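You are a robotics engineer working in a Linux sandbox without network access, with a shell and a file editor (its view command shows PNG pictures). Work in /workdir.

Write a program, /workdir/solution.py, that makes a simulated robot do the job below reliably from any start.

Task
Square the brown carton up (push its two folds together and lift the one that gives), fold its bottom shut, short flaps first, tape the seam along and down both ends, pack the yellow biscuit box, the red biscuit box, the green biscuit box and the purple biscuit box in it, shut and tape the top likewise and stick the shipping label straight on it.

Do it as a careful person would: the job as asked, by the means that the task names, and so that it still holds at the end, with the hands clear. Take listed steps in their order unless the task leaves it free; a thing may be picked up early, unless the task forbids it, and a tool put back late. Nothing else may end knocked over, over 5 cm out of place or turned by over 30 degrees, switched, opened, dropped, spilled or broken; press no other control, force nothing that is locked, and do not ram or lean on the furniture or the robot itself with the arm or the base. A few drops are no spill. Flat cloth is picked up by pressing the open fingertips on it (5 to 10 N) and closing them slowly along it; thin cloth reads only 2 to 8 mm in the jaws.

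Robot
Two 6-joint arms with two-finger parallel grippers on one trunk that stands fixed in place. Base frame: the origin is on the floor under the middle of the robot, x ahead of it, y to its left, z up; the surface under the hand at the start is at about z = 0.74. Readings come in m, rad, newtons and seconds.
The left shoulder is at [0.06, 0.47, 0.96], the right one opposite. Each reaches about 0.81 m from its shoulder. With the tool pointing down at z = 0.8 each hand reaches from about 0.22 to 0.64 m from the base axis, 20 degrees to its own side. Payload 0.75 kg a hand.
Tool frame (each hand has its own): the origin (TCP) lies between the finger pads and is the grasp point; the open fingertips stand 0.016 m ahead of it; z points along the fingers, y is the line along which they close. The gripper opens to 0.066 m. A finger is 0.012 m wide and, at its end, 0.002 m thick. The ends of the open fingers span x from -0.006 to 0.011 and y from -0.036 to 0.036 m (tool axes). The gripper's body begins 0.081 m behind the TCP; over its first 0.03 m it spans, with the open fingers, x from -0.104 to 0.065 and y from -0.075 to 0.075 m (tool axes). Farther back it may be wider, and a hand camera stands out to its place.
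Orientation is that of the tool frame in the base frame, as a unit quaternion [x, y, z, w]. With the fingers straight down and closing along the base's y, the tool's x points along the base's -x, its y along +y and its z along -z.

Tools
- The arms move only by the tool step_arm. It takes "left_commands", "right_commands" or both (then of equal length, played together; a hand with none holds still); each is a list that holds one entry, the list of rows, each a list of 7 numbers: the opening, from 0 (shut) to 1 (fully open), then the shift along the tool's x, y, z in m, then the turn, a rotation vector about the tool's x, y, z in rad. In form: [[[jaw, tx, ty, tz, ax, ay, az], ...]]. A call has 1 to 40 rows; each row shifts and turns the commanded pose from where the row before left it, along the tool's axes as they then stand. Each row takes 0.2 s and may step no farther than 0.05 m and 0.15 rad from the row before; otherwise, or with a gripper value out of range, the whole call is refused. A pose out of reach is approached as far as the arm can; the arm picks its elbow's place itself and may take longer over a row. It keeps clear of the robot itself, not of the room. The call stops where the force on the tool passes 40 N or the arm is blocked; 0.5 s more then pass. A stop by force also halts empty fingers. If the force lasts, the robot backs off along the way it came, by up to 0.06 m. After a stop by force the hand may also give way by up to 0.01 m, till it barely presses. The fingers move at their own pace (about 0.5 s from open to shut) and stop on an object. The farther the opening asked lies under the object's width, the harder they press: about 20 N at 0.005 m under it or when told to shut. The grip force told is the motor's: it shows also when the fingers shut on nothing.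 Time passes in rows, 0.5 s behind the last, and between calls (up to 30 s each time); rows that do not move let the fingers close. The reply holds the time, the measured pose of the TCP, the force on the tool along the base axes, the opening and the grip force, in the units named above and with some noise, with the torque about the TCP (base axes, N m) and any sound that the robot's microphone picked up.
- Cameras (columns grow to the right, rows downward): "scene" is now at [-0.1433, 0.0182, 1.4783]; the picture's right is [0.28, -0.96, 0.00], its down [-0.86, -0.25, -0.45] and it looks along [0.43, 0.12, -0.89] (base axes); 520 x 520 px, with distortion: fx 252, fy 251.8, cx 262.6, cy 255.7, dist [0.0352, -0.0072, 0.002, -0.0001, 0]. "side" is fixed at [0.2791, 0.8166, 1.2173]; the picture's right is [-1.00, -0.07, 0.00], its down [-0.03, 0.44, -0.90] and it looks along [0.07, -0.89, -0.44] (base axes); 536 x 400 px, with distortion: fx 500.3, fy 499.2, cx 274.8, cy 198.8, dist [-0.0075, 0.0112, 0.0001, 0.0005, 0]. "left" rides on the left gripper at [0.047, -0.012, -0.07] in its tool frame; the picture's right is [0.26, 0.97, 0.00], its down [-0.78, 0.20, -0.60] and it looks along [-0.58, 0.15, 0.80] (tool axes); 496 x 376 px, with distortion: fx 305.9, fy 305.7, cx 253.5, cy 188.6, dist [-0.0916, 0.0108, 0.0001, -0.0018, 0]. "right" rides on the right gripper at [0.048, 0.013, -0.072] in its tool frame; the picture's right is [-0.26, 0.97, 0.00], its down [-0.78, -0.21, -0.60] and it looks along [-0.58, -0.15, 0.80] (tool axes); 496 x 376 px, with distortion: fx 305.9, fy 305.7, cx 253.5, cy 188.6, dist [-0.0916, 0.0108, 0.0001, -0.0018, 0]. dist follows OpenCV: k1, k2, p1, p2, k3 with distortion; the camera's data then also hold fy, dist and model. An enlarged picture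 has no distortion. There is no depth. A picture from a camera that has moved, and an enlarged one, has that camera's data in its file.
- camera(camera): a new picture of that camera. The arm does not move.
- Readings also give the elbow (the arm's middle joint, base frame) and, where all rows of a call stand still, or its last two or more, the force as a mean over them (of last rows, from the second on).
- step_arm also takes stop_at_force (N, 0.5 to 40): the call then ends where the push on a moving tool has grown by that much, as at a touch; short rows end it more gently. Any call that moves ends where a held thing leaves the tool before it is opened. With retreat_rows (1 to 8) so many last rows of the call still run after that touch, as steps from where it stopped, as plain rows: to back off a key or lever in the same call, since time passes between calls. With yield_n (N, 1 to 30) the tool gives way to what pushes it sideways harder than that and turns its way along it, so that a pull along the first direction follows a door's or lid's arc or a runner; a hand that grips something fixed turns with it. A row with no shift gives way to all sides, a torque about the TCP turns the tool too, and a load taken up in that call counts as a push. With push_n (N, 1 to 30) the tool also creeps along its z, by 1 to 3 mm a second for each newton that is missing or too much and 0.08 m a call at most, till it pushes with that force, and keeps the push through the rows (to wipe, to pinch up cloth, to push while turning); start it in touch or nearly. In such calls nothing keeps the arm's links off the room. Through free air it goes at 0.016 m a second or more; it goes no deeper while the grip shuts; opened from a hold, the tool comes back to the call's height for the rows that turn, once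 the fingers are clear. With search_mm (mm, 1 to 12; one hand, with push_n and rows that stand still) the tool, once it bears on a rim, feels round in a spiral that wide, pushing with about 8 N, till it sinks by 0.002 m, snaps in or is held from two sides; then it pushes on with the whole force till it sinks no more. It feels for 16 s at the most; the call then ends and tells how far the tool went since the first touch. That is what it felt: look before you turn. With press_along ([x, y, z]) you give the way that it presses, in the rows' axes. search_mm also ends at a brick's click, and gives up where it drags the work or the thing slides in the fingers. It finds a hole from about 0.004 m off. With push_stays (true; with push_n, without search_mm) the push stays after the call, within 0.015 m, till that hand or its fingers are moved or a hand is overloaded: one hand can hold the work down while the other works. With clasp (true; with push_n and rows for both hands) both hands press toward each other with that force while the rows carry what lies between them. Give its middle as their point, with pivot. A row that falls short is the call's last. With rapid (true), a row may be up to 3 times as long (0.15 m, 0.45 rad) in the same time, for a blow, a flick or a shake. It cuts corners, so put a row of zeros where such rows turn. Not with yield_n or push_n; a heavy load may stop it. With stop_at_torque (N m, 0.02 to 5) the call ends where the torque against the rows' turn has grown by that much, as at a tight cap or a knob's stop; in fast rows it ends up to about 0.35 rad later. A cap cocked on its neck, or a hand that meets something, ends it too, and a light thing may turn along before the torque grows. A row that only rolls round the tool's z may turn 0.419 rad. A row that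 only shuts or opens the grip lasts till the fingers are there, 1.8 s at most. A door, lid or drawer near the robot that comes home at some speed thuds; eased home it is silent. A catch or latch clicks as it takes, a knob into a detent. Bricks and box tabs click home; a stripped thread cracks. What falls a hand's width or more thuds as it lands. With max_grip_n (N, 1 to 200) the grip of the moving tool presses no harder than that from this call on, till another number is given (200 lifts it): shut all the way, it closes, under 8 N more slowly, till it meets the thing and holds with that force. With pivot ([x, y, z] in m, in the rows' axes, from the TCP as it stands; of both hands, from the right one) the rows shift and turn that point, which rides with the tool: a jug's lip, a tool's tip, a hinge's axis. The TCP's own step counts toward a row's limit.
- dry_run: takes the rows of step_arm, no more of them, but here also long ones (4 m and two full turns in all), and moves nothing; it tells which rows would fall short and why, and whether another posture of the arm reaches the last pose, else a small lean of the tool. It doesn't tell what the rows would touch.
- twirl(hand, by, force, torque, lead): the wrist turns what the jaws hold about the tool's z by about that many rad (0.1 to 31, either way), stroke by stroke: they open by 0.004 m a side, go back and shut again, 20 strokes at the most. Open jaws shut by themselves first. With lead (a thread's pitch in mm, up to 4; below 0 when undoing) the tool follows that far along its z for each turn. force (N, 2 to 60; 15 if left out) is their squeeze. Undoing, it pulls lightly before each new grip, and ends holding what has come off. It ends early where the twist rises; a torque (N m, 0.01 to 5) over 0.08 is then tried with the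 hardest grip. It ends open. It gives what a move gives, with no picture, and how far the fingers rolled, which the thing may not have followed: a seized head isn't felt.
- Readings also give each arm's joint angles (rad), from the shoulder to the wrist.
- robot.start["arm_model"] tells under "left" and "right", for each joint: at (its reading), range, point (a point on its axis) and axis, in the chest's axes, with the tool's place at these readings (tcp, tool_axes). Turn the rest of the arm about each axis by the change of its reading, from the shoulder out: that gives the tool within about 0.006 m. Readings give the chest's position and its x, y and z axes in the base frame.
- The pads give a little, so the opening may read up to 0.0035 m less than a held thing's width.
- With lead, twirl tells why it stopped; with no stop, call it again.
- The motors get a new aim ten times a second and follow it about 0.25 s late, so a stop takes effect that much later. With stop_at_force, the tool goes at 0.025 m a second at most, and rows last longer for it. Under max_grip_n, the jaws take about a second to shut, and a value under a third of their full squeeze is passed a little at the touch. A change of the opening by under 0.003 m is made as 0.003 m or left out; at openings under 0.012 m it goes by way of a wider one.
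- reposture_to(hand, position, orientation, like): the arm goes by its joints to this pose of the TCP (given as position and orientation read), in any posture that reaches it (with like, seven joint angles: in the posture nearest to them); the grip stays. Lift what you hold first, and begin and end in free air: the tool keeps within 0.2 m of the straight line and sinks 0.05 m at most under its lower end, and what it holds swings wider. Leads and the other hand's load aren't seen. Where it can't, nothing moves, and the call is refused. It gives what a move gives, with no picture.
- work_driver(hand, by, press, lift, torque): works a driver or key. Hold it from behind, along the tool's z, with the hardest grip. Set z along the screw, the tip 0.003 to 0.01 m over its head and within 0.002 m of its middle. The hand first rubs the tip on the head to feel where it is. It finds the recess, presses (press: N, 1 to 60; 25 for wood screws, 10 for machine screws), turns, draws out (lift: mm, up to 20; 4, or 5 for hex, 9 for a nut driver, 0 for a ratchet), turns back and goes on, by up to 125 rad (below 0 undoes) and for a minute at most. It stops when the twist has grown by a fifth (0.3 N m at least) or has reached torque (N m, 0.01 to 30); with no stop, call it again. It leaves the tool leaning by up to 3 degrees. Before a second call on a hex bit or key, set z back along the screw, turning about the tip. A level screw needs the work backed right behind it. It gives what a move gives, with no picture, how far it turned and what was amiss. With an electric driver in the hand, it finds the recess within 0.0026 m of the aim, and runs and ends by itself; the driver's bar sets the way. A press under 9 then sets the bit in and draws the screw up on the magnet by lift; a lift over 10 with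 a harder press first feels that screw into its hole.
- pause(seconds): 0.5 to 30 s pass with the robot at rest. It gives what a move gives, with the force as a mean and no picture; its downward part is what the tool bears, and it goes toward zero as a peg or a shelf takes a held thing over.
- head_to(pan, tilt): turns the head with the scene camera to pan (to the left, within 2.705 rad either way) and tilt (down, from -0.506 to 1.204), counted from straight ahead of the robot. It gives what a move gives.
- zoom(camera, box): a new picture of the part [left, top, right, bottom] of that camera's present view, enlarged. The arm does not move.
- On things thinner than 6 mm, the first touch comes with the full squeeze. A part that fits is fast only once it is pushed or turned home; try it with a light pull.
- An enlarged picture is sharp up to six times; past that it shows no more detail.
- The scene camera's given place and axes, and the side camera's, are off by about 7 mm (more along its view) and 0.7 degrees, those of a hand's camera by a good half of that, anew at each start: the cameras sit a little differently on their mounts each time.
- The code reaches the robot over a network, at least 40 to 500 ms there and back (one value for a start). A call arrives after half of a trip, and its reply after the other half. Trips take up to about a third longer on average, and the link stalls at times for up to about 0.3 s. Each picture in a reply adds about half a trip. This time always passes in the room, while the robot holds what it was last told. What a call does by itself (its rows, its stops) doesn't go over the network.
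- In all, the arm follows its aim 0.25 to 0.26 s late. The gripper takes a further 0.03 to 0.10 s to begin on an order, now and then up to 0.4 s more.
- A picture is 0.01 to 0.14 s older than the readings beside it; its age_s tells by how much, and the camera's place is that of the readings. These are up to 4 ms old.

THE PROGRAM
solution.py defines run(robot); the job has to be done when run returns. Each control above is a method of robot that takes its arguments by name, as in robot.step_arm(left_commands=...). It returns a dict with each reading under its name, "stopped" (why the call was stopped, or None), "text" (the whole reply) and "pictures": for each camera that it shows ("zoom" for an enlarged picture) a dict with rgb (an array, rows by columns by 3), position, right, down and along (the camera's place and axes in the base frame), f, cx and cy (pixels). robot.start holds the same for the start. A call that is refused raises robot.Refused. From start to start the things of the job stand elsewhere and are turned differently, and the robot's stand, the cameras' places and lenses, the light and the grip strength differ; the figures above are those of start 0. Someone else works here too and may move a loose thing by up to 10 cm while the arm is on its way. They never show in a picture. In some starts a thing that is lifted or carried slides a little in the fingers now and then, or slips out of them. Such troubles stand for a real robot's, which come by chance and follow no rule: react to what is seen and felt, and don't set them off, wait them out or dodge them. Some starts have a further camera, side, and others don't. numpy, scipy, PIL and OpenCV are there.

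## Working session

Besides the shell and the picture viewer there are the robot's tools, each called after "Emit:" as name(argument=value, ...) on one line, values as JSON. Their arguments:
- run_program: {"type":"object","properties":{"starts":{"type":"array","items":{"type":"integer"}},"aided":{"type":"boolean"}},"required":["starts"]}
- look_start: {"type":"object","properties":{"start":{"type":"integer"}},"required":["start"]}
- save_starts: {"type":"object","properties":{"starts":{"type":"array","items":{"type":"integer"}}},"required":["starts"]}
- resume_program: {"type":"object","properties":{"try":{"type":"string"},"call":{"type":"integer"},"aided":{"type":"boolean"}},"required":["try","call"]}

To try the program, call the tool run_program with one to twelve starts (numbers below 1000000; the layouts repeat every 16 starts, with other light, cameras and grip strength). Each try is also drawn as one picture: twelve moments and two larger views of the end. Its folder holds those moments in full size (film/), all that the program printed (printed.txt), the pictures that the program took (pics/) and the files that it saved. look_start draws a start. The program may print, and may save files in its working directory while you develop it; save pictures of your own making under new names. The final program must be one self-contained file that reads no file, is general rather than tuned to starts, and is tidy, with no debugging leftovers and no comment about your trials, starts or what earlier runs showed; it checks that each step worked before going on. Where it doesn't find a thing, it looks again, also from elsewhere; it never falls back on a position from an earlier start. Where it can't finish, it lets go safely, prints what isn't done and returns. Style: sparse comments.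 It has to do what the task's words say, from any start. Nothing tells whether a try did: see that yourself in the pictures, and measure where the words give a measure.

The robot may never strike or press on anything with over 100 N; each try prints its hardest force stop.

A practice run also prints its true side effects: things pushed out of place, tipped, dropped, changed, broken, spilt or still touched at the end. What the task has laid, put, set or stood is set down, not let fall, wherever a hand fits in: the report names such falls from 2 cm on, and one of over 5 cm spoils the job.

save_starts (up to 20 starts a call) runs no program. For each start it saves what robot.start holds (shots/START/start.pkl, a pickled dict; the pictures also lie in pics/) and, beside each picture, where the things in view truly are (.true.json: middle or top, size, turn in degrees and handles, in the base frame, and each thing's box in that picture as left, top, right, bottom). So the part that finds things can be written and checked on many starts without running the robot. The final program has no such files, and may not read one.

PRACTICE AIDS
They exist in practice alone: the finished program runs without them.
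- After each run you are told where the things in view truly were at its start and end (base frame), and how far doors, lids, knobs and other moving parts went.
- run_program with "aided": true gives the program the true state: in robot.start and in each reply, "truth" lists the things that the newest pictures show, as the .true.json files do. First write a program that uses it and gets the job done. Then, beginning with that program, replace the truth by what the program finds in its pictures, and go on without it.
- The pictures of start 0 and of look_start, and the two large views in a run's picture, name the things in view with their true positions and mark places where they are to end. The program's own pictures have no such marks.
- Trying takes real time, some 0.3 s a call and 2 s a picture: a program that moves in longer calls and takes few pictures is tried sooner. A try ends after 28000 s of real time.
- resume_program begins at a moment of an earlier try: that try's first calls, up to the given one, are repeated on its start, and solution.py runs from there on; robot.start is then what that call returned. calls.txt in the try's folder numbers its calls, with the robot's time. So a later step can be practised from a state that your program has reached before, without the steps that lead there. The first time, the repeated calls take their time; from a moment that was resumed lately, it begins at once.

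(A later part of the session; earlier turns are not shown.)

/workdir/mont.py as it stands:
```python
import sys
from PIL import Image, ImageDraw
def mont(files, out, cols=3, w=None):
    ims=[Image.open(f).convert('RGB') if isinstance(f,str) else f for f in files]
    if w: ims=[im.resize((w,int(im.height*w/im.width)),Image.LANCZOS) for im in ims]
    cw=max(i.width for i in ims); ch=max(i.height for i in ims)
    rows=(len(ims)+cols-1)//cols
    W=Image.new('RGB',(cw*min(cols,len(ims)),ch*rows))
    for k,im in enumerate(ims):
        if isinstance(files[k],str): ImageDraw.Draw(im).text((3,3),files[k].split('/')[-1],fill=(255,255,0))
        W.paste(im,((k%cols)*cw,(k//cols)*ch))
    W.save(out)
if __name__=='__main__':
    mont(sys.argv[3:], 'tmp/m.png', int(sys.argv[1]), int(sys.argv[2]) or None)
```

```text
truly, at the start (base frame, m): brown carton middle [0.38, 0.102, 0.742], turned -90.0 degrees; yellow biscuit box middle [0.565, 0.163, 0.756], turned 2.0 degrees; brown carton inside top [0.34, 0.102, 0.811], turned -90.0 degrees; red biscuit box middle [0.565, 0.079, 0.756], turned -1.0 degrees; green biscuit box middle [0.565, -0.005, 0.756], turned 1.0 degrees; purple biscuit box middle [0.552, -0.08, 0.756], turned 15.0 degrees; shipping label middle [0.483, 0.3, 0.815], turned -90.0 degrees; brown carton left wall middle [0.38, 0.135, 0.748], turned to 2.0 degrees (shut 90.0, open 0.0); brown carton left bottom flap middle [0.304, 0.135, 0.748], turned to 0.0 degrees (shut 90.0, open 0.0); brown carton left top flap middle [0.456, 0.135, 0.748], turned to 0.0 degrees (shut 90.0, open 0.0); label feeder middle [0.521, 0.3, 0.777], turned -90.0 degrees; brown carton front bottom flap middle [0.3, 0.102, 0.742], turned to 0.0 degrees (shut 90.0, open 0.0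); brown carton back bottom flap middle [0.3, -0.032, 0.75], turned to 0.0 degrees (shut 90.0, open 0.0); brown carton right bottom flap middle [0.304, -0.065, 0.744], turned to -0.0 degrees (shut 90.0, open 0.0); brown carton front top flap middle [0.46, 0.102, 0.742], turned to 0.0 degrees (shut 90.0, open 0.0); brown carton back wall middle [0.38, -0.032, 0.75], turned to 178.0 degrees (shut 90.0, open 0.0)
truly, at the end (base frame, m): brown carton middle [0.429, 0.003, 0.787], turned -61.0 degrees; yellow biscuit box middle [0.35, 0.043, 0.764], turned 26.0 degrees; brown carton inside top [0.368, -0.03, 0.748], turned -61.0 degrees; red biscuit box middle [0.376, -0.002, 0.762], turned 28.0 degrees; green biscuit box middle [0.411, -0.075, 0.764], turned 25.0 degrees; purple biscuit box middle [0.386, -0.027, 0.793], turned 30.0 degrees; shipping label middle [0.341, -0.046, 0.835], turned -151.0 degrees; baked pineapple tart middle [0.333, 0.495, 0.759], turned 4.0 degrees; cashew cookie middle [0.333, 0.553, 0.759], turned -90.0 degrees; chocolate tart middle [0.333, 0.437, 0.759], turned -90.0 degrees; chocolate tart middle [0.391, 0.495, 0.759], turned -43.0 degrees; baked pineapple tart middle [0.391, 0.553, 0.759], turned 51.0 degrees; cashew cookie middle [0.391, 0.437, 0.759], turned 4.0 degrees; black thumb nut middle [0.3, 0.663, 0.749], turned -90.0 degrees; tart board middle [0.42, 0.495, 0.744], turned -90.0 degrees; chocolate tart middle [0.449, 0.495, 0.759], turned 51.0 degrees
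truly, parts that move: brown carton left wall turns from 90 (shut) to 0 (open) degrees: 2 at the start, 2 to 135 on the way, 90 at the end; brown carton left bottom flap turns from 90 (shut) to 0 (open) degrees: 0 at the start, -0.5 to 142.4 on the way, 89.7 at the end; brown carton left top flap turns from 90 (shut) to 0 (open) degrees: 0 at the start, -0.5 to 134.7 on the way, 90 at the end; brown carton front bottom flap turns from 90 (shut) to 0 (open) degrees: 0 at the start, -2.4 to 90.5 on the way, 90 at the end; brown carton back bottom flap turns from 90 (shut) to 0 (open) degrees: 0 at the start, 0 to 90.5 on the way, 90 at the end; brown carton right bottom flap turns from 90 (shut) to 0 (open) degrees: -0 at the start, -0.4 to 141.8 on the way, 89.7 at the end; brown carton front top flap turns from 90 (shut) to 0 (open) degrees: 0 at the start, -73.8 to 90.4 on the way, 90.1 at the end; brown carton back wall turns from 90 (shut) to 0 (open) degrees: 178 at the start, 45 to 178 on the way, 90 at the end
Done.

start 141: the program ran to its end; ended at 1594 s after 840 calls; force stops 0; side effects: none; picture: runs/142_start141/film.png
truly, at the start (base frame, m): brown carton middle [0.386, -0.029, 0.742], turned -95.0 degrees; yellow biscuit box middle [0.396, 0.131, 0.756], turned -12.0 degrees; brown carton inside top [0.347, -0.025, 0.811], turned -95.0 degrees; red biscuit box middle [0.569, -0.089, 0.756], turned -87.0 degrees; green biscuit box middle [0.568, -0.182, 0.756], turned -11.0 degrees; purple biscuit box middle [0.569, -0.263, 0.756], turned -7.0 degrees; shipping label middle [0.52, 0.156, 0.815], turned -126.0 degrees; label feeder middle [0.551, 0.134, 0.777], turned -126.0 degrees; brown carton left wall middle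 [0.389, 0.004, 0.748], turned to 2.0 degrees (shut 90.0, open 0.0); brown carton left top flap middle [0.465, -0.002, 0.748], turned to 0.0 degrees (shut 90.0, open 0.0); brown carton left bottom flap middle [0.313, 0.01, 0.748], turned to 0.0 degrees (shut 90.0, open 0.0); cashew cookie middle [0.391, 0.287, 0.759], turned 4.0 degrees; cashew cookie middle [0.449, 0.287, 0.759], turned 51.0 degrees; chocolate tart middle [0.333, 0.287, 0.759], turned -90.0 degrees; baked pineapple tart middle [0.507, 0.287, 0.759], turned -43.0 degrees; brown carton front top flap middle [0.466, -0.035, 0.742], turned to 0.0 degrees (shut 90.0, open 0.0)
truly, at the end (base frame, m): brown carton middle [0.431, 0.002, 0.787], turned -62.0 degrees; yellow biscuit box middle [0.353, 0.041, 0.764], turned -152.0 degrees; brown carton inside top [0.37, -0.031, 0.748], turned -62.0 degrees; red biscuit box middle [0.379, -0.016, 0.762], turned -153.0 degrees; green biscuit box middle [0.415, -0.075, 0.764], turned 21.0 degrees; purple biscuit box middle [0.388, -0.029, 0.794], turned 26.0 degrees; shipping label middle [0.343, -0.047, 0.835], turned -151.0 degrees; tiffin handle middle [0.37, 0.545, 0.769], turned -90.0 degrees; black thumb nut middle [0.3, 0.513, 0.749], turned -90.0 degrees; cashew cookie middle [0.333, 0.403, 0.759], turned -90.0 degrees; baked pineapple tart middle [0.391, 0.403, 0.759], turned 51.0 degrees; baked pineapple tart middle [0.333, 0.345, 0.759], turned 4.0 degrees; chocolate tart middle [0.391, 0.345, 0.759], turned -43.0 degrees; chocolate tart middle [0.449, 0.403, 0.759], turned 4.0 degrees; red tape gun middle [0.428, -0.38, 0.769], turned -6.0 degrees; chocolate tart middle [0.333, 0.287, 0.759], turned -90.0 degrees
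truly, parts that move: brown carton left wall turns from 90 (shut) to 0 (open) degrees: 2 at the start, 2 to 135 on the way, 90 at the end; brown carton left top flap turns from 90 (shut) to 0 (open) degrees: 0 at the start, -3 to 134.6 on the way, 90 at the end; brown carton left bottom flap turns from 90 (shut) to 0 (open) degrees: 0 at the start, 0 to 142.1 on the way, 89.7 at the end; brown carton front top flap turns from 90 (shut) to 0 (open) degrees: 0 at the start, -74.7 to 90.5 on the way, 90 at the end; brown carton front bottom flap turns from 90 (shut) to 0 (open) degrees: 0 at the start, -1.4 to 90.4 on the way, 90 at the end; brown carton back wall turns from 90 (shut) to 0 (open) degrees: 178 at the start, 45 to 178 on the way, 90 at the end; brown carton back bottom flap turns from 90 (shut) to 0 (open) degrees: 0 at the start, -0.3 to 90.4 on the way, 90 at the end; brown carton back top flap turns from 90 (shut) to 0 (open) degrees: 0 at the start, -0.5 to 90.5 on the way, 90.3 at the end
While packing the boxes: stopped in row 6 (right hand): the held thing left the tool; the commanded pose is now the measured one.
Done.

start 142: the program ran to its end; ended at 1482 s after 787 calls; force stops 0; side effects: none; picture: runs/142_start142/film.png
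truly, at the start (base frame, m): brown carton middle [0.352, 0.121, 0.742], turned -85.0 degrees; yellow biscuit box middle [0.601, 0.156, 0.756], turned -3.0 degrees; brown carton inside top [0.312, 0.117, 0.811], turned -85.0 degrees; red biscuit box middle [0.565, 0.079, 0.756], turned -1.0 degrees; green biscuit box middle [0.576, -0.008, 0.756], turned 27.0 degrees; purple biscuit box middle [0.583, -0.091, 0.756], turned -177.0 degrees; shipping label middle [0.535, 0.296, 0.815], turned -99.0 degrees; brown carton back bottom flap middle [0.284, -0.021, 0.75], turned to 0.0 degrees (shut 90.0, open 0.0); brown carton back wall middle [0.364, -0.013, 0.75], turned to 178.0 degrees (shut 90.0, open 0.0); brown carton left wall middle [0.349, 0.154, 0.748], turned to 2.0 degrees (shut 90.0, open 0.0); brown carton back top flap middle [0.444, -0.006, 0.75], turned to 0.0 degrees (shut 90.0, open 0.0); brown carton left top flap middle [0.424, 0.161, 0.748], turned to 0.0 degrees (shut 90.0, open 0.0); brown carton front bottom flap middle [0.272, 0.114, 0.742], turned to 0.0 degrees (shut 90.0, open 0.0); brown carton left bottom flap middle [0.273, 0.146, 0.748], turned to 0.0 degrees (shut 90.0, open 0.0); chocolate tart middle [0.333, 0.437, 0.759], turned -90.0 degrees; cashew cookie middle [0.391, 0.437, 0.759], turned 4.0 degrees
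truly, at the end (base frame, m): brown carton middle [0.43, 0.006, 0.787], turned -61.0 degrees; yellow biscuit box middle [0.358, 0.044, 0.764], turned 31.0 degrees; brown carton inside top [0.369, -0.027, 0.748], turned -61.0 degrees; red biscuit box middle [0.384, -0.01, 0.76], turned 29.0 degrees; green biscuit box middle [0.411, -0.075, 0.764], turned 26.0 degrees; purple biscuit box middle [0.384, -0.019, 0.793], turned -150.0 degrees; shipping label middle [0.342, -0.044, 0.835], turned -152.0 degrees; baked pineapple tart middle [0.333, 0.495, 0.759], turned 4.0 degrees; cashew cookie middle [0.333, 0.553, 0.759], turned -90.0 degrees; chocolate tart middle [0.333, 0.437, 0.759], turned -90.0 degrees; chocolate tart middle [0.391, 0.495, 0.759], turned -43.0 degrees; baked pineapple tart middle [0.391, 0.553, 0.759], turned 51.0 degrees; cashew cookie middle [0.391, 0.437, 0.759], turned 4.0 degrees; tart board middle [0.42, 0.495, 0.744], turned -90.0 degrees; chocolate tart middle [0.449, 0.495, 0.759], turned 51.0 degrees; black thumb nut middle [0.3, 0.663, 0.749], turned -90.0 degrees
truly, parts that move: brown carton back bottom flap turns from 90 (shut) to 0 (open) degrees: 0 at the start, -1 to 90.5 on the way, 90 at the end; brown carton back wall turns from 90 (shut) to 0 (open) degrees: 178 at the start, 45 to 178 on the way, 90 at the end; brown carton left wall turns from 90 (shut) to 0 (open) degrees: 2 at the start, 2 to 135 on the way, 90 at the end; brown carton back top flap turns from 90 (shut) to 0 (open) degrees: 0 at the start, -0.2 to 90.4 on the way, 90.3 at the end; brown carton left top flap turns from 90 (shut) to 0 (open) degrees: 0 at the start, -0.3 to 134.6 on the way, 90 at the end; brown carton front bottom flap turns from 90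 (shut) to 0 (open) degrees: 0 at the start, -1.8 to 90.5 on the way, 90 at the end; brown carton left bottom flap turns from 90 (shut) to 0 (open) degrees: 0 at the start, -1.5 to 142.9 on the way, 89.7 at the end; brown carton front top flap turns from 90 (shut) to 0 (open) degrees: 0 at the start, -74.4 to 90.4 on the way, 90 at the end
While packing the boxes: the yellow box has been moved.
Done.
```

```bash
cd /workdir; sed -n 338,378p solution.py; sed -n 390,425p solution.py;  sed -n 1155,1234p solution.py; sed -n 2039,2066p solution.py
```

```text
    def enter(self, hand, path):
        """Through free air to the first pose of a path, in a posture that can follow all of it."""
        path = list(np.reshape(path, (-1, 4, 4)))
        arm = self.arms[hand]
        rated = [(margin(hand, path, q)[0], q) for q in postures(hand, path[0])]
        rated = sorted((r for r in rated if r[0] > 0), key=lambda r: 0.03 * np.abs(r[1] - arm.q).max() - min(r[0], 0.15))
        if not rated:
            raise Failed(f"the {hand} hand cannot follow its way from {np.round(path[0][:3, 3], 2)}")
        self.travel(hand, rated[0][1])

    def travel(self, hand, end):
        arm = self.arms[hand]
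        shape = np.vstack([hand_points(frame(), max(arm.jaw, self.opening(hand) / 0.066)), *(b.points() for b in self.load[hand])])
        for _ in range(3):
            way = free_way(hand, arm.q, end, shape, [*self.room.values(), *self.blocks(OTHER[hand])])
            for first in range(0, len(way), 40):
                rows = [arm.command(pose_for(hand, q), q) for q in way[first:first + 40]]
                self.step(**{hand + "_commands": [rows]})
                if self.halted([hand]) or np.abs(self.joints(hand) - arm.q).max() > 0.4:
                    break
            else:
                return
            self.rebase(*(HANDS if self.reply["stopped"] else [hand]))
            if abs(arm.q[4]) < 0.15 and not self.reply["stopped"]:
                self.bend_wrist(hand, 0.3 * np.sign(end[4]))
        raise Failed(f"the {hand} arm did not get to {np.round(pose_for(hand, end)[:3, 3], 2)}")

    def bend_wrist(self, hand, pitch):
        """Rows can fall short at a straight wrist; a move by the joints gets past it."""
        q = self.joints(hand)
        q[4] = pitch
        T = pose_for(hand, q, FAULTLESS)
        with suppress(self.robot.Refused):
            self.reply = self.robot.reposture_to(hand=hand, position=T[:3, 3].tolist(), like=np.insert(q, 2, 0).tolist(),
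                                                 orientation=Rot.from_matrix(T[:3, :3]).as_quat().tolist())
        self.rebase(hand)

    def parked(self, hand):
        return np.allclose(self.goal(hand), PARK[hand], atol=0.05)

    def park(self, *hands):
    def blocks(self, hand):
        """The room that a hand takes up, with its forearm and its load."""
        arm = self.arms[hand]
        return [*carried(arm.goal, HAND + self.load[hand]), forearm(hand, arm.q)]

    def halted(self, hands):
        """Why the last call did not end as planned, or None."""
        short = [h for h in hands if f"{h} hand out of reach" in self.reply["text"]]
        return self.reply["stopped"] or (f"the {short[0]} hand fell short" if short else None)

    def rebase(self, *hands):
        """Make the measured poses the commanded ones, here as on the robot."""
        for h in hands:
            self.arms[h].rebase(self.pose(h), self.joints(h), self.told(h))

    def settle(self, *hands, within=0.0012, tries=3):
        """In free air, trim the command until the hands stand where they were aimed."""
        for n in range(tries + 1):
            off = [h for h in hands if np.linalg.norm(self.lag(h)) > within]
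            if not off or n == tries:
                break
            for h in off:
                self.arms[h].learn(self.pose(h), retry=True)
            self.move(**{h: self.goal(h) for h in off}, rest=1)

    def feel(self, *hands):
        """Lower the hands in small steps until each bears on something."""
        free = {h: self.lag(h)[2] for h in hands}
        for _ in range(14):
            going = [h for h in hands if free[h] - self.lag(h)[2] < 0.003]
            if not going:
                return
            self.move(**{h: shifted(self.goal(h), -0.0015 * Z) for h in going}, rest=1)
        raise Failed("the fingers met nothing")

    def place(self, left=None, right=None, within=0.0012, **options):
    def surroundings(self):
        """Enter the instruction board and the things of other jobs in the room."""
        def elsewhere(_):
            return [(x, y, 0) for x in (0.61, 0.67) for y in np.linspace(-0.25, 0.15, 5)]

        self.find("board", board_parts, None, (0.02, 0.03, 3), 0.3, elsewhere, 0.3)
        self.rig.room["board"] = part(self.seen["board"][0].T, [0.01, 0, 0], [0.024, 0.42, 0.31])
        view, P = self.overview(), plane(TABLE)
        coloured = (np.ptp(view.sample(view.project(P)), axis=2) > 0.2) & self.unhidden(view, P)
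        other = cv2.erode(coloured.astype(np.uint8), np.ones((3, 3))) > 0
        edge = P[other & (P[..., 1] > 0.1) & (P[..., 0] < 0.55), 1].min(initial=0.6) - 0.006
        self.rig.room["low things"] = Block(flat(0.38, edge + 0.3, TABLE + 0.015, 0), [0.4, 0.6, 0.03])
        self.rig.room["tall things"] = Block(flat(0.5, edge + 0.5, TABLE + 0.07, 0), [0.6, 0.6, 0.14])

    def shoot(self, hand, q):
        self.rig.travel(hand, q)
        self.rig.go(hand, self.rig.goal(hand), rest=2)
        return self.snap(hand)

    def snap(self, hand):
        return self.rig.joints(hand), self.robot.camera(camera=hand)["pictures"][hand]

    def hand_view(self, hand, shot, faults=None):
        q, pic = shot
        fix = inv(pose_for(hand, q, FAULTLESS) @ self.rated[hand]) @ pose_for(hand, q, faults) @ self.mount[hand]
        return View(pic, fix, self.grey[hand])

    def lookouts(self, hand, target, count=12, toward=-Z, within=66):
        """Varied postures in free air from which the hand's camera sees target, looking roughly in one direction."""
        rng, ray, found = np.random.default_rng(1), self.rated[hand][:3, :3] @ unit([0, -0.25, 1]), []
        for R in Rot.random(20000, rng).as_matrix():
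            if R @ ray @ toward > cos(within) and (R[2, 0] < -0.5 or (count - len(found)) % 2):
                T = frame(R, target - R @ (rng.uniform(0.24, 0.36) * ray + self.rated[hand][:3, 3]))
                P = hand_points(T, 1)
                found += [q for q in postures(hand, T) if slack(q) > 0.2 and abs(q[4]) > 0.3 and abs(q[3]) < 1.9
                          and P[:, 2].min() > LABEL_TOP + 0.03
                          and gap(np.vstack([P, forearm(hand, q).points()]), self.rig.room.values()) > 0.04][:1]
                if len(found) == count:
                    break
        while found:
            yield found.pop(int(np.argmin([np.abs(q - self.rig.arms[hand].q).max() for q in found])))

    def align_hand(self, hand, shots, things, middle):
        """Work out the arm's true geometry from its camera's pictures of its fingertips and of known things."""
        self.grey[hand] = table_grey(np.array([pic["rgb"][::4, ::4] for _, pic in shots]))
        fingers = View(dict(shots[0][1], rgb=np.median([pic["rgb"] for _, pic in shots], 0)), grey=self.grey[hand])
        tool = fingers.T @ inv(self.rated[hand])
        shift, _ = max((fit([fingers], lambda *p: carried(tool @ frame(None, p), FINGERTIPS), depth * self.rated[hand][:3, 2], [0.004] * 3)
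                        for depth in (-0.016, -0.008, 0, 0.008, 0.016)), key=lambda r: r[1])
        doubt = np.r_[[0.003] * 3, [0.45] * 3, np.radians([1, 1, 1, 2, 2, 2]), [0.002] * 3, [0.3] * 3]

        def geometry(p):
            p = p * doubt
            return (motion(SHOULDER[hand], *p[:6]), p[6:12], frame(None, p[12:15])), motion(TIP * Z, *-shift, *p[15:]) @ self.rated[hand]

        def misfit(p):
            faults, mount = geometry(p)
            errors = [tool @ pose_for(hand, q, faults) @ mount @ inv(camera) for q, tool, camera in sightings]
            return np.r_[np.ravel([((at(E, middle) - middle) / 0.0012, rotvec(E[:3, :3]) / 0.005) for E in errors]), p]

        p = np.zeros(len(doubt))
        for spread in (1.3, 0.7, 0.3):
            faults, self.mount[hand] = geometry(p)
            sightings = []
            for q, pic in shots:
                view = self.hand_view(hand, (q, pic), faults)
                T = view.T @ inv(self.mount[hand])
                screens = [DECK] + open_fingers(T)
                x, share = fit([view], lambda *m: carried(inv(motion(T[:3, 3], *m)), things),
                               [0] * 6, spread * np.repeat([0.008, 2.5], 3), screens)
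                if share > 0.45:
                    sightings.append((q, T @ inv(pose_for(hand, q, faults)), motion(T[:3, 3], *x) @ view.T))
            result = least_squares(misfit, p, loss="soft_l1", f_scale=2)
            p = result.x
        FAULTS[hand], self.mount[hand] = geometry(p)
        if len(sightings) < 5:
            raise Failed(f"the {hand} camera does not show the things")


class Foresight(Sight):
    def prepare(self):
        """Find the things, and use them to measure the true geometry of both arms."""
        rig, sight = self.rig, self.sight
        rig.room["unknown"] = Block(flat(0.45, 0, TABLE + 0.04, 0), [0.55, 1.4, 0.08])
        self.jaws(1.0, rest=0)
        self.rig.park()
        sight.align_head()
        self.survey()
        del rig.room["unknown"]
        before, middle, shots = dict(sight.seen), at(self.C, [0.09, -0.05, 0.01]), {}
        for hand, s in SIGNS:
            shots[hand] = [sight.shoot(hand, q) for q in sight.lookouts(hand, middle + 0.04 * s * Y)]
            self.rig.park(hand)
        self.survey()
        things = [b for name, parts in sight.seen.items() for a, b in zip(before[name], parts) if apart(a.T, b.T) < 0.01]
        for hand, arm in rig.arms.items():
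            sight.align_hand(hand, shots[hand], things, middle)
            arm.goal = pose_for(hand, arm.q)

    def survey(self):
        self.G = self.sight.gun()
        self.sight.label()
        for name in BISCUITS:
            self.sight.biscuit(name)
        self.C, _ = self.sight.unsquared(self.C)
        self.sight.surroundings()

    def look(self, C=None, *flaps):
```

```bash
cd /workdir && sed -n 996,1005p solution.py; sed -n 1065,1081p solution.py; sed -n 1122,1127p solution.py; sed -n 1884,1956p solution.py; sed -n 2365,2432p solution.py; ls runs/142_start128/pics | grep png | sort -n | awk -F_ '$1>570' | tr '\n' ' '
```

```text
    def confirm(self, name, within=0.006):
        """Fail if a thing is plainly no longer where it was seen."""
        parts, screens = self.seen[name], self.screens(name)
        middle = np.mean([b.T[:3, 3] for b in parts], 0)
        view = self.zoom(middle, 0.11 if name in BISCUITS else 0.22)
        x, share = fit([view], lambda x, y, yaw: carried(motion(middle, x, y, 0, 0, 0, yaw), parts), [0] * 3, [0.005, 0.005, 3], screens)
        colours = view.outline(parts, screens)[4]
        if (colours[:, 0] != colours[:, 1]).sum() > 25 and (share < 0.3 or np.hypot(*x[:2]) > within):
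            raise Failed(f"the {name} has been moved")

    def biscuit(self, name, floor=TABLE):
        """A biscuit box as a block, whichever face it rests on."""
        def model(x, y, yaw, face):
            size = BOX[[[0, 1, 2], [0, 2, 1], [1, 2, 0]][round(face)]]
            return [Block(flat(x, y, floor + size[2] / 2, yaw), size, name)]

        def elsewhere(view):
            places = self.spots(name, view, [name], floor + 0.02, (0.085, 0.055), range(0, 180, 15))
            return [(x, y, yaw + more, face) for x, y, yaw in places for more in (0, -30, 30, 90) for face in range(3)]

        def faces(x):
            return [(*x[:2], x[2] + more, face) for face in range(3) for more in (0, 90)]

        self.find(name, model, self.last.get(name), (0.008, 0.008, 12, 0.001), 0.11, elsewhere, variants=faces)
        self.rig.room[name] = self.seen[name][0]
        return self.seen[name][0]

    def contents(self, C):
        """The boxes whose colour shows through the carton's opening."""
        view = self.zoom(C[:3, 3], 0.14)
        rgb = view.sample(view.project(at(C, [[[x, y, 0] for x in steps(-0.06, 0.06, 0.004)] for y in steps(-0.095, 0.095, 0.004)])))
        return {name for name in BISCUITS if view.likeness(rgb, name).sum() > 35}


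    def pick(self, name, hand, grip):
        rig, box = self.rig, self.rig.room[name]
        way = descent(box.T @ grip)
        self.rig.park(OTHER[hand])
        rig.go(hand, jaw=1.0)
        rig.enter(hand, way)
        self.sight.confirm(name, 0.012)
        rig.place(**{hand: way[1]}, speed=0.1)
        box = self.sight.between_fingers(hand, box)
        way = descent(box.T @ grip)
        del rig.room[name], self.sight.seen[name]
        rig.go(hand, way[1:], speed=0.05, rest=1)
        rig.go(hand, jaw=0, rest=1)
        rig.check_grip(hand, f"{name} box", 2 * box.half[1] - 0.006, 2 * box.half[1] + 0.004)
        rig.load[hand], self.taken_at = [Block(hold(grip), 2 * box.half, name)], box.T @ inv(hold(grip))
        rig.go(hand, way[::-1], speed=0.1)

    def put_down(self, hand, T):
        """Set the held box down with the hand at T."""
        rig, (box,) = self.rig, self.rig.load[hand]
        way = descent(shifted(T, 0.002 * Z))
        rig.enter(hand, way)
        rig.settle(hand, within=0.002)
        rig.check_grip(hand, f"{box.colour} box", 0.025, 0.055)
        rig.go(hand, way, speed=0.08, rest=1)
        rig.go(hand, jaw=1.0, rest=1)
        rig.load[hand] = []
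        rig.go(hand, way[::-1], speed=0.1)

    def draw_box(self, name, hand, T, way):
        """Press the shut fingertips on a box and draw it over the table."""
        rig, box, path = self.rig, self.rig.room[name], drawing(T, way)
        rig.park(OTHER[hand])
        rig.go(hand, jaw=0)
        rig.enter(hand, path)
        del rig.room[name]
        rig.place(**{hand: path[1]}, speed=0.08, within=0.002)
        rig.feel(hand)
        rig.go(hand, push=-6 * Z, rest=1)
        rig.go(hand, shifted(rig.goal(hand), way), speed=0.04, rest=1)
        rig.go(hand, push=0 * Z)
        rig.go(hand, [shifted(T, way + 0.01 * Z), path[-1]], speed=0.08)
        rig.room[name] = Block(shifted(box.T, way), 2 * box.half, name)
        self.sight.last[name][:2] += way[:2]
        rig.park(hand)

    def put_in(self, hand, C, ys, floor, lean):
        """Lower the held box at the first of ys, slide it through the others and let go."""
        rig, (box,) = self.rig, self.rig.load[hand]

        def held(y, up=0.0):
            R = C[:3, :3] @ turn(Z, 60 * y) @ turn(X, 400 * y) @ leaning(0, lean)
            P = box.points() @ R.T
            middle = at(C, [0.017, y, 0]) - (R @ box.T[:3, 3] @ C[:3, 0]) * C[:3, 0] - TIP * (R[:, 2] @ C[:3, 1]) * C[:3, 1]
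            return frame(R, [*middle[:2], TABLE + floor + 0.003 + up - P[:, 2].min()])

        def shaft(y):
            inner = np.clip(y, -0.03, 0.03)
            return [held(inner, 0.18 - floor), held(inner, 0.06), held(y, 0.02), held(y)]

        way = shaft(ys[0]) + [held(y) for y in ys[1:]]
        rig.enter(hand, way)
        rig.settle(hand, within=0.002)
        rig.check_grip(hand, f"{box.colour} box", 0.025, 0.055)
        if floor > 0.02:
            rig.place(**{hand: way[:3]}, speed=0.08)
        rig.go(hand, way[2 * (floor > 0.02):], speed=0.08, rest=1)
        rig.go(hand, jaw=(2 * box.half[1] + 0.0107) / 0.066, rest=1)
        rig.load[hand] = []
        rig.go(hand, shaft(ys[-1])[::-1], speed=0.1)

    def peel(self, L, pitch, yaw):
            self.flare(self.C, -self.flaps[0])
            self.look(None, FLARED, OPEN)
        if self.flaps[0] > -20:
            raise Failed("the far flap springs back")

    def stow(self, hand, slot):
        self.perform(Job.put_in, [(hand, self.C, SLOTS[slot], self.stack if slot == 3 else 0.0065, lean) for lean in (18, 22, 14)])
        self.rig.park(hand)

    def centre_box(self, name):
        """The short flaps have to pass the top box on both sides; returns whether there was nothing to do."""
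        self.sight.last[name][:3] = place_of(self.C)
        try:
            box = self.sight.biscuit(name, TABLE + self.stack)
        except Failed:
            return True
        if np.abs(at(inv(self.C), box.points())[:, 1]).max() > 0.033:
            for hand, grip in grips(box, self.sight.seen["carton"], PACKING, 0.004):
                self.pick(name, hand, grip)
                self.stow(hand, 3)
                return False
        del self.rig.room[name], self.sight.seen[name]
        return True

    def pack(self):
        def put(job, hand, grip):
            job.top = name
            job.pick(name, hand, grip)
            if len(job.packed) == 1:
                job.stack = 0.005 + 2 * box.half[2]
            job.stow(hand, len(job.packed))

        def fetch(job):
            """Pack the next box; if no hand can take it for that, first move it or a neighbour. False if none can be moved."""
            ways = job.ways_to_take(name, PACKING)
            for way in ways:
                if job.rating(put, way) > 0.1:
                    put(job, *way)
                    return True
            for _, grip in islice(grips(box, job.around(*BISCUITS), PACKING + FETCHING), not ways):
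                needed = hand_points(box.T @ grip, 1)
                for other in [other for other in boxes if other == name or boxes[other].gap(needed) < 0.015]:
                    if job.set_aside(other, job.around(other) + [home], needed * (other != name)):
                        return True
            return False

        def rehearse(job, D):
            job.shift(D)
            job.rig.fits(Block(job.rig.room["carton"].T, 2 * job.rig.room["carton"].half + 0.012))
            if not fetch(job):
                raise Failed(f"the {name} box is out of reach")

        home = self.rig.room["carton"]
        for _ in range(4 * len(BISCUITS)):
            C = self.look()
            self.packed = self.packed | self.sight.contents(C)
            if len(self.packed) == len(BISCUITS):
                return any(self.centre_box(self.top) for _ in range(3))
            boxes = {name: self.sight.biscuit(name) for name in BISCUITS if name not in self.packed}
            name, box = next(iter(boxes.items()))
            if not (fetch(self) or self.free_box(name)):
                places = ranked(lambda x, y: abs(x - 0.28) + abs(y + 0.015), (0.28, 0.3), steps(-0.1, 0.08, 0.02))
                (D,), merit = self.choose(rehearse, [(flat(x, y, C[2, 3], 0),) for x, y in places])
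                if merit < 0.1:
                    raise Failed(f"the {name} box is out of reach")
                self.shift(D)
        raise Failed("the boxes do not stay in the carton")

573_zoom.png 578_left.png 588_zoom.png 589_zoom.png 590_zoom.png 591_zoom.png 593_zoom.png 596_zoom.png 600_left.png 610_zoom.png 611_zoom.png 612_zoom.png 613_zoom.png 614_zoom.png 615_zoom.png 616_zoom.png 619_zoom.png 623_left.png 636_zoom.png 637_zoom.png 638_zoom.png 639_zoom.png 643_zoom.png 648_left.png 662_zoom.png 663_zoom.png 664_zoom.png 667_zoom.png 672_right.png 686_zoom.png 687_zoom.png 688_zoom.png 689_zoom.png 690_zoom.png 691_zoom.png 694_zoom.png 699_left.png 710_zoom.png 711_zoom.png 712_zoom.png 713_zoom.png 714_zoom.png 715_zoom.png 718_zoom.png 720_right.png 730_zoom.png 731_zoom.png 732_zoom.png 733_zoom.png 734_zoom.png 735_zoom.png 738_zoom.png 741_right.png 752_zoom.png 753_zoom.png 754_zoom.png 755_zoom.png 756_zoom.png 759_zoom.png 764_right.png 
```

```bash
cd /workdir && tail -3 runs/142_start128/calls.txt; python3 mont.py 6 230 $(for n in 662_zoom 667_zoom 672_right 686_zoom 687_zoom 688_zoom 689_zoom 694_zoom 699_left 710_zoom 711_zoom 712_zoom 713_zoom 714_zoom 715_zoom 718_zoom 720_right 730_zoom 731_zoom 732_zoom 738_zoom 741_right 759_zoom 764_right; do echo runs/142_start128/pics/${n}.png; done); ls -la runs/142_start128/pics | tail -3; ls runs/142_start128/pics | grep png | sort -n | tail -25 | tr '\n' ' '
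```

```text
713 1467.0 s step_arm
714 1468.6 s step_arm
715 1473.5 s step_arm
-rw-r--r-- 1 agent agent 435755 Jan  1  1970 759_zoom.png
-rw-r--r-- 1 agent agent    277 Jan  1  1970 764_right.json
-rw-r--r-- 1 agent agent 291552 Jan  1  1970 764_right.png
694_zoom.png 699_left.png 710_zoom.png 711_zoom.png 712_zoom.png 713_zoom.png 714_zoom.png 715_zoom.png 718_zoom.png 720_right.png 730_zoom.png 731_zoom.png 732_zoom.png 733_zoom.png 734_zoom.png 735_zoom.png 738_zoom.png 741_right.png 752_zoom.png 753_zoom.png 754_zoom.png 755_zoom.png 756_zoom.png 759_zoom.png 764_right.png 
```

View /workdir/tmp/m.png

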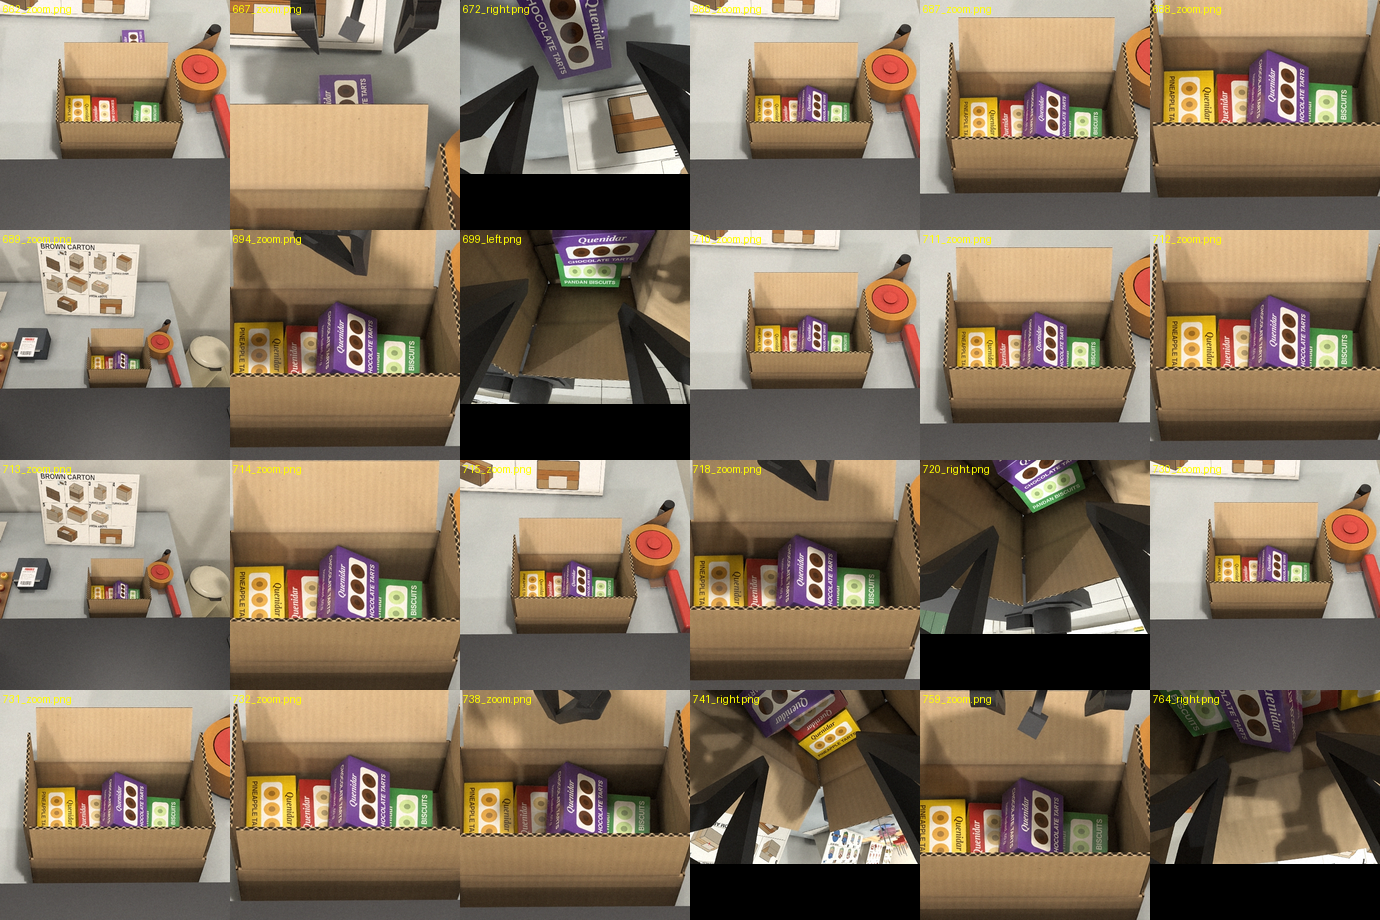

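```bash
cd /workdir && sed -n 1019,1030p solution.py; sed -n 1337,1362p solution.py; wc -l runs/142_start128/calls.txt; grep -c . runs/142_start139/calls.txt; sed -n '60,125p' runs/142_start139/calls.txt | awk '{printf "%s:%s:%s ", $1,$2,substr($4,1,4)}'; echo; ls runs/142_start139/pics | grep png | sort -n | head -70 | tr '\n' ' '
```

```text
    def between_fingers(self, hand, box):
        """A box as the open hand's own camera sees it from just above."""
        def model(x, y, yaw):
            return carried(motion(box.T[:3, 3], x, y, 0, 0, 0, yaw), [box])

        view = self.hand_view(hand, self.snap(hand))
        x, share = fit([view], model, [0] * 3, [0.005, 0.005, 3], open_fingers(self.rig.pose(hand)))
        if share < 0.3 or np.hypot(*x[:2]) > 0.015:
            raise Failed(f"the {box.colour} box has been moved")
        return model(*x)[0]

    def carton(self, model, guess, doubt, z, elsewhere=None, **options):
def hold(grip):
    """A box in the tool's frame once it has lined up with the pads."""
    B = inv(grip)
    return frame(aim(B[:3, 2] * [1, 0, 1], np.sign(B[1, 1]) * Y), B[:3, 3] * [1, 0, 1])


def descent(T):
    """The way down to a box, from higher up if it lies on another."""
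    return [shifted(T, 0.07 * Z - 0.02 * T[:3, 2] if T[2, 3] < TABLE + 0.06 else 0.14 * Z), shifted(T, 0.025 * Z), T]


def has_room(hand, T, others, spare=0.012):
    return (max(map(slack, postures(hand, T)), default=-1) > 0.04 and gap(hand_points(T, 1), others) > 0.004
            and gap(at(T, BODY), others) > spare and best_posture(hand, descent(T))[0] > 0.04)


def grips(box, others, ways, spare=0.012):
    """The hands that can take a box, each with its pose in the box's frame, best first."""
    hands = sorted(HANDS, key=lambda h: np.linalg.norm(box.T[:3, 3] - SHOULDER[h]))
    for tilt, side, yaw, offset, end in ways:
        depth = 0.0135 + 0.0002 * abs(side)
        grip = frame(turn(Z, end)) @ tip_at([offset, 0, box.half[2] - depth], turn(Z, yaw) @ turn(X, side) @ leaning(0, tilt))
        yield from ((hand, grip) for hand in hands if has_room(hand, box.T @ grip, others, spare))


def drawing(T, way):
715 runs/142_start128/calls.txt
419
60:83.2:came 61:86.5:step 62:88.0:step 63:88.3:came 64:94.2:step 65:99.1:step 66:100.6:step 67:101.0:came 68:103.3:step 69:104.8:step 70:105.2:came 71:108.8:step 72:110.3:step 73:110.7:came 74:116.5:step 75:117.9:step 76:118.3:came 77:121.9:step 78:123.4:step 79:123.7:came 80:125.7:step 81:127.0:step 82:128.3:step 83:129.9:step 84:131.4:step 85:132.9:step 86:134.8:step 87:136.4:step 88:137.8:step 89:139.4:step 90:141.1:step 91:149.6:step 92:150.7:step 93:152.0:head 94:152.3:came 95:152.9:zoom 96:153.4:zoom 97:153.9:zoom 98:154.4:zoom 99:155.0:zoom 100:156.0:zoom 101:156.7:zoom 102:157.4:zoom 103:158.4:zoom 104:159.4:zoom 105:160.4:zoom 106:161.6:zoom 107:162.4:zoom 108:163.5:zoom 109:164.2:zoom 110:169.1:step 111:170.5:step 112:170.9:came 113:173.0:step 114:174.4:step 115:174.8:came 116:177.9:step 117:179.4:step 118:179.8:came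 119:181.7:step 120:183.1:step 121:183.5:came 122:185.0:step 123:186.4:step 124:186.8:came 125:188.9:step 
000_left.png 000_right.png 000_scene.png 000_side.png 006_scene.png 007_zoom.png 008_zoom.png 009_zoom.png 010_zoom.png 011_zoom.png 012_zoom.png 013_zoom.png 014_zoom.png 016_zoom.png 017_zoom.png 018_zoom.png 019_zoom.png 020_zoom.png 022_zoom.png 023_zoom.png 024_zoom.png 025_zoom.png 027_zoom.png 028_zoom.png 029_zoom.png 030_zoom.png 031_zoom.png 035_left.png 039_left.png 042_left.png 046_left.png 050_left.png 054_left.png 057_left.png 061_left.png 065_left.png 069_left.png 073_left.png 077_left.png 083_right.png 086_right.png 090_right.png 094_right.png 098_right.png 116_scene.png 117_zoom.png 118_zoom.png 119_zoom.png 120_zoom.png 121_zoom.png 122_zoom.png 123_zoom.png 124_zoom.png 125_zoom.png 126_zoom.png 127_zoom.png 129_zoom.png 130_zoom.png 131_zoom.png 132_zoom.png 136_left.png 139_left.png 143_left.png 146_left.png 149_left.png 153_left.png 156_left.png 160_left.png 163_left.png 167_left.png 
```

```bash
cd /workdir && sed -n 983,995p solution.py; tail -62 runs/142_start134/calls.txt | awk '{printf "%s:%s:%s ", $1,$2,substr($4,1,4)}'; echo; L=$(ls runs/142_start134/pics | grep png | sort -n | tail -14); echo $L; python3 mont.py 5 280 $(for n in $L; do echo runs/142_start134/pics/$n; done); sed -n 513,572p solution.py; sed -n 1327,1336p solution.py
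```

```text
    def glance(self, hand, P, toward=-Z, within=40):
        """A view of P through an idle hand's camera, if it can get there."""
        for q in self.lookouts(hand, P, 1, toward, within):
            self.rig.go(hand, jaw=1.0)
            shot = self.shoot(hand, q)
            self.rig.park(hand)
            yield self.hand_view(hand, shot)

    def peer(self, P):
        for hand in sorted(HANDS, key=lambda h: np.linalg.norm(P - SHOULDER[h])):
            if self.rig.parked(hand) and not self.rig.load[hand]:
                yield from self.glance(hand, P)

796:1744.8:step 797:1746.2:repo 798:1750.8:step 799:1752.6:step 800:1752.9:zoom 801:1753.8:zoom 802:1754.2:zoom 803:1754.7:zoom 804:1757.2:step 805:1762.2:step 806:1763.6:repo 807:1766.0:step 808:1766.3:zoom 809:1767.7:step 810:1768.9:step 811:1770.1:step 812:1771.9:step 813:1773.5:step 814:1776.7:step 815:1777.0:zoom 816:1778.8:paus 817:1783.3:step 818:1784.5:step 819:1785.7:step 820:1787.0:step 821:1788.2:step 822:1788.5:zoom 823:1789.9:step 824:1791.1:step 825:1792.3:step 826:1793.5:step 827:1793.8:zoom 828:1795.2:step 829:1800.0:step 830:1801.2:step 831:1802.4:step 832:1803.6:step 833:1804.8:step 834:1808.2:step 835:1809.8:step 836:1811.0:step 837:1812.4:step 838:1813.6:step 839:1815.4:step 840:1816.6:step 841:1818.8:step 842:1820.6:step 843:1828.6:step 844:1829.8:step 845:1831.3:step 846:1832.6:step 847:1833.8:step 848:1835.4:step 849:1836.6:step 850:1838.2:step 851:1839.8:step 852:1841.6:step 853:1846.5:step 854:1846.8:zoom 855:1847.7:zoom 856:1848.1:zoom 857:1848.5:zoom 
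842_zoom.png 845_zoom.png 862_zoom.png 863_zoom.png 864_zoom.png 865_zoom.png 870_zoom.png 877_zoom.png 884_zoom.png 889_zoom.png 917_zoom.png 918_zoom.png 919_zoom.png 920_zoom.png
def forearm(hand, q):
    T = pose_for(hand, np.r_[q[:4], 0, 0])
    return Block(T @ frame(None, [0, 0, -WRIST - FORE / 2]), [0.06, 0.06, FORE])


def gap(P, blocks, table=True, most=0.045):
    lo, hi = (P.min(0) - most).tolist(), (P.max(0) + most).tolist()
    return min([most] + [lo[2] + most - TABLE] * table + [b.gap(P) for b in blocks if b.meets(lo, hi)])


def sweep(hand, a, b):
    """Postures from a to b, each within one row of the last; only the wrist's pitch moves while it is straight."""
    stops = [a, b]
    if a[4] * b[4] < 0:
        middle = a + (b - a) * np.clip(a[4] / (a[4] - b[4]), 0.3, 0.7)
        stops[1:1] = [np.r_[middle[:4], 0.3 * np.sign(q[4]), middle[5]] for q in (a, b)]
    way = []
    for a, b in zip(stops, stops[1:]):
        poses = [pose_for(hand, q) for q in np.linspace(a, b, 9)]
        n = 8 * max(max(np.linalg.norm(B[:3, 3] - A[:3, 3]) / 0.038, np.linalg.norm(rotvec(A[:3, :3].T @ B[:3, :3])) / 0.125)
                    for A, B in zip(poses, poses[1:]))
        way += list(np.linspace(a, b, 2 + int(max(n, np.abs(b - a).max() / 0.18)))[1:])
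    return way


def free_way(hand, start, end, shape, blocks, spare=0.03):
    """Postures from start to end that keep the hand clear of the blocks, as far as its two ends allow."""
    def clearance(q):
        return gap(at(pose_for(hand, q), shape), blocks)

    def exits(q):
        T = pose_for(hand, q)
        out = np.sign(SHOULDER[hand][1]) * Y
        ways = [[q]]
        for d in (0.07 * Z, -0.07 * T[:3, 2], 0.14 * Z, 0.1 * Z + 0.12 * out, 0.22 * Z + 0.1 * out):
            way = [q]
            for P in between(T, shifted(T, d), 0.035):
                way.append(joints_for(hand, P, way[-1]))
                if slack(way[-1]) < 0.02 or np.abs(way[-1] - way[-2]).max() > 0.5:
                    break
            else:
                ways.append(way)
        aloft = postures(hand, frame(aim(-Z, Y), [0.27, 0.33 * out[1], 1.05]))[0][:3]
        ways += [w + sweep(hand, w[-1], np.r_[aloft, w[-1][3:]]) for w in ways[:4]]
        return [(w, min(map(clearance, w))) for w in ways]

    enough = min(spare, clearance(start) - 0.002, clearance(end) - 0.002)
    pairs = sorted(((a, b) for a in exits(start) for b in exits(end)), key=lambda p: len(p[0][0]) + len(p[1][0]))
    best = (-1.0, None)
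    for (a, gap_a), (b, gap_b) in pairs:
        if min(gap_a, gap_b) > best[0]:
            middle = sweep(hand, a[-1], b[-1])
            gaps = [clearance(q) for q in middle]
            inner = min(gaps[3:-3], default=spare) - spare + enough
            best = max(best, (min(gap_a, gap_b, inner, *gaps), a[1:] + middle + b[-2::-1]), key=lambda r: r[0])
            if best[0] >= enough:
                break
    return best[1]


def pincer(pitch, yaw, depth):
    """Fingertips at the origin, closing up and down."""
    R = turn(Z, yaw) @ aim([cos(pitch), 0, -sin(pitch)], Z)
    return tip_at(depth * unit(R[:, 2] * [1, 1, 0]), R)


def dabber(L, x, z):
    return L @ tip_at([x, 0, z], upright(aim([-cos(60), 0, -sin(60)], Y)))
```

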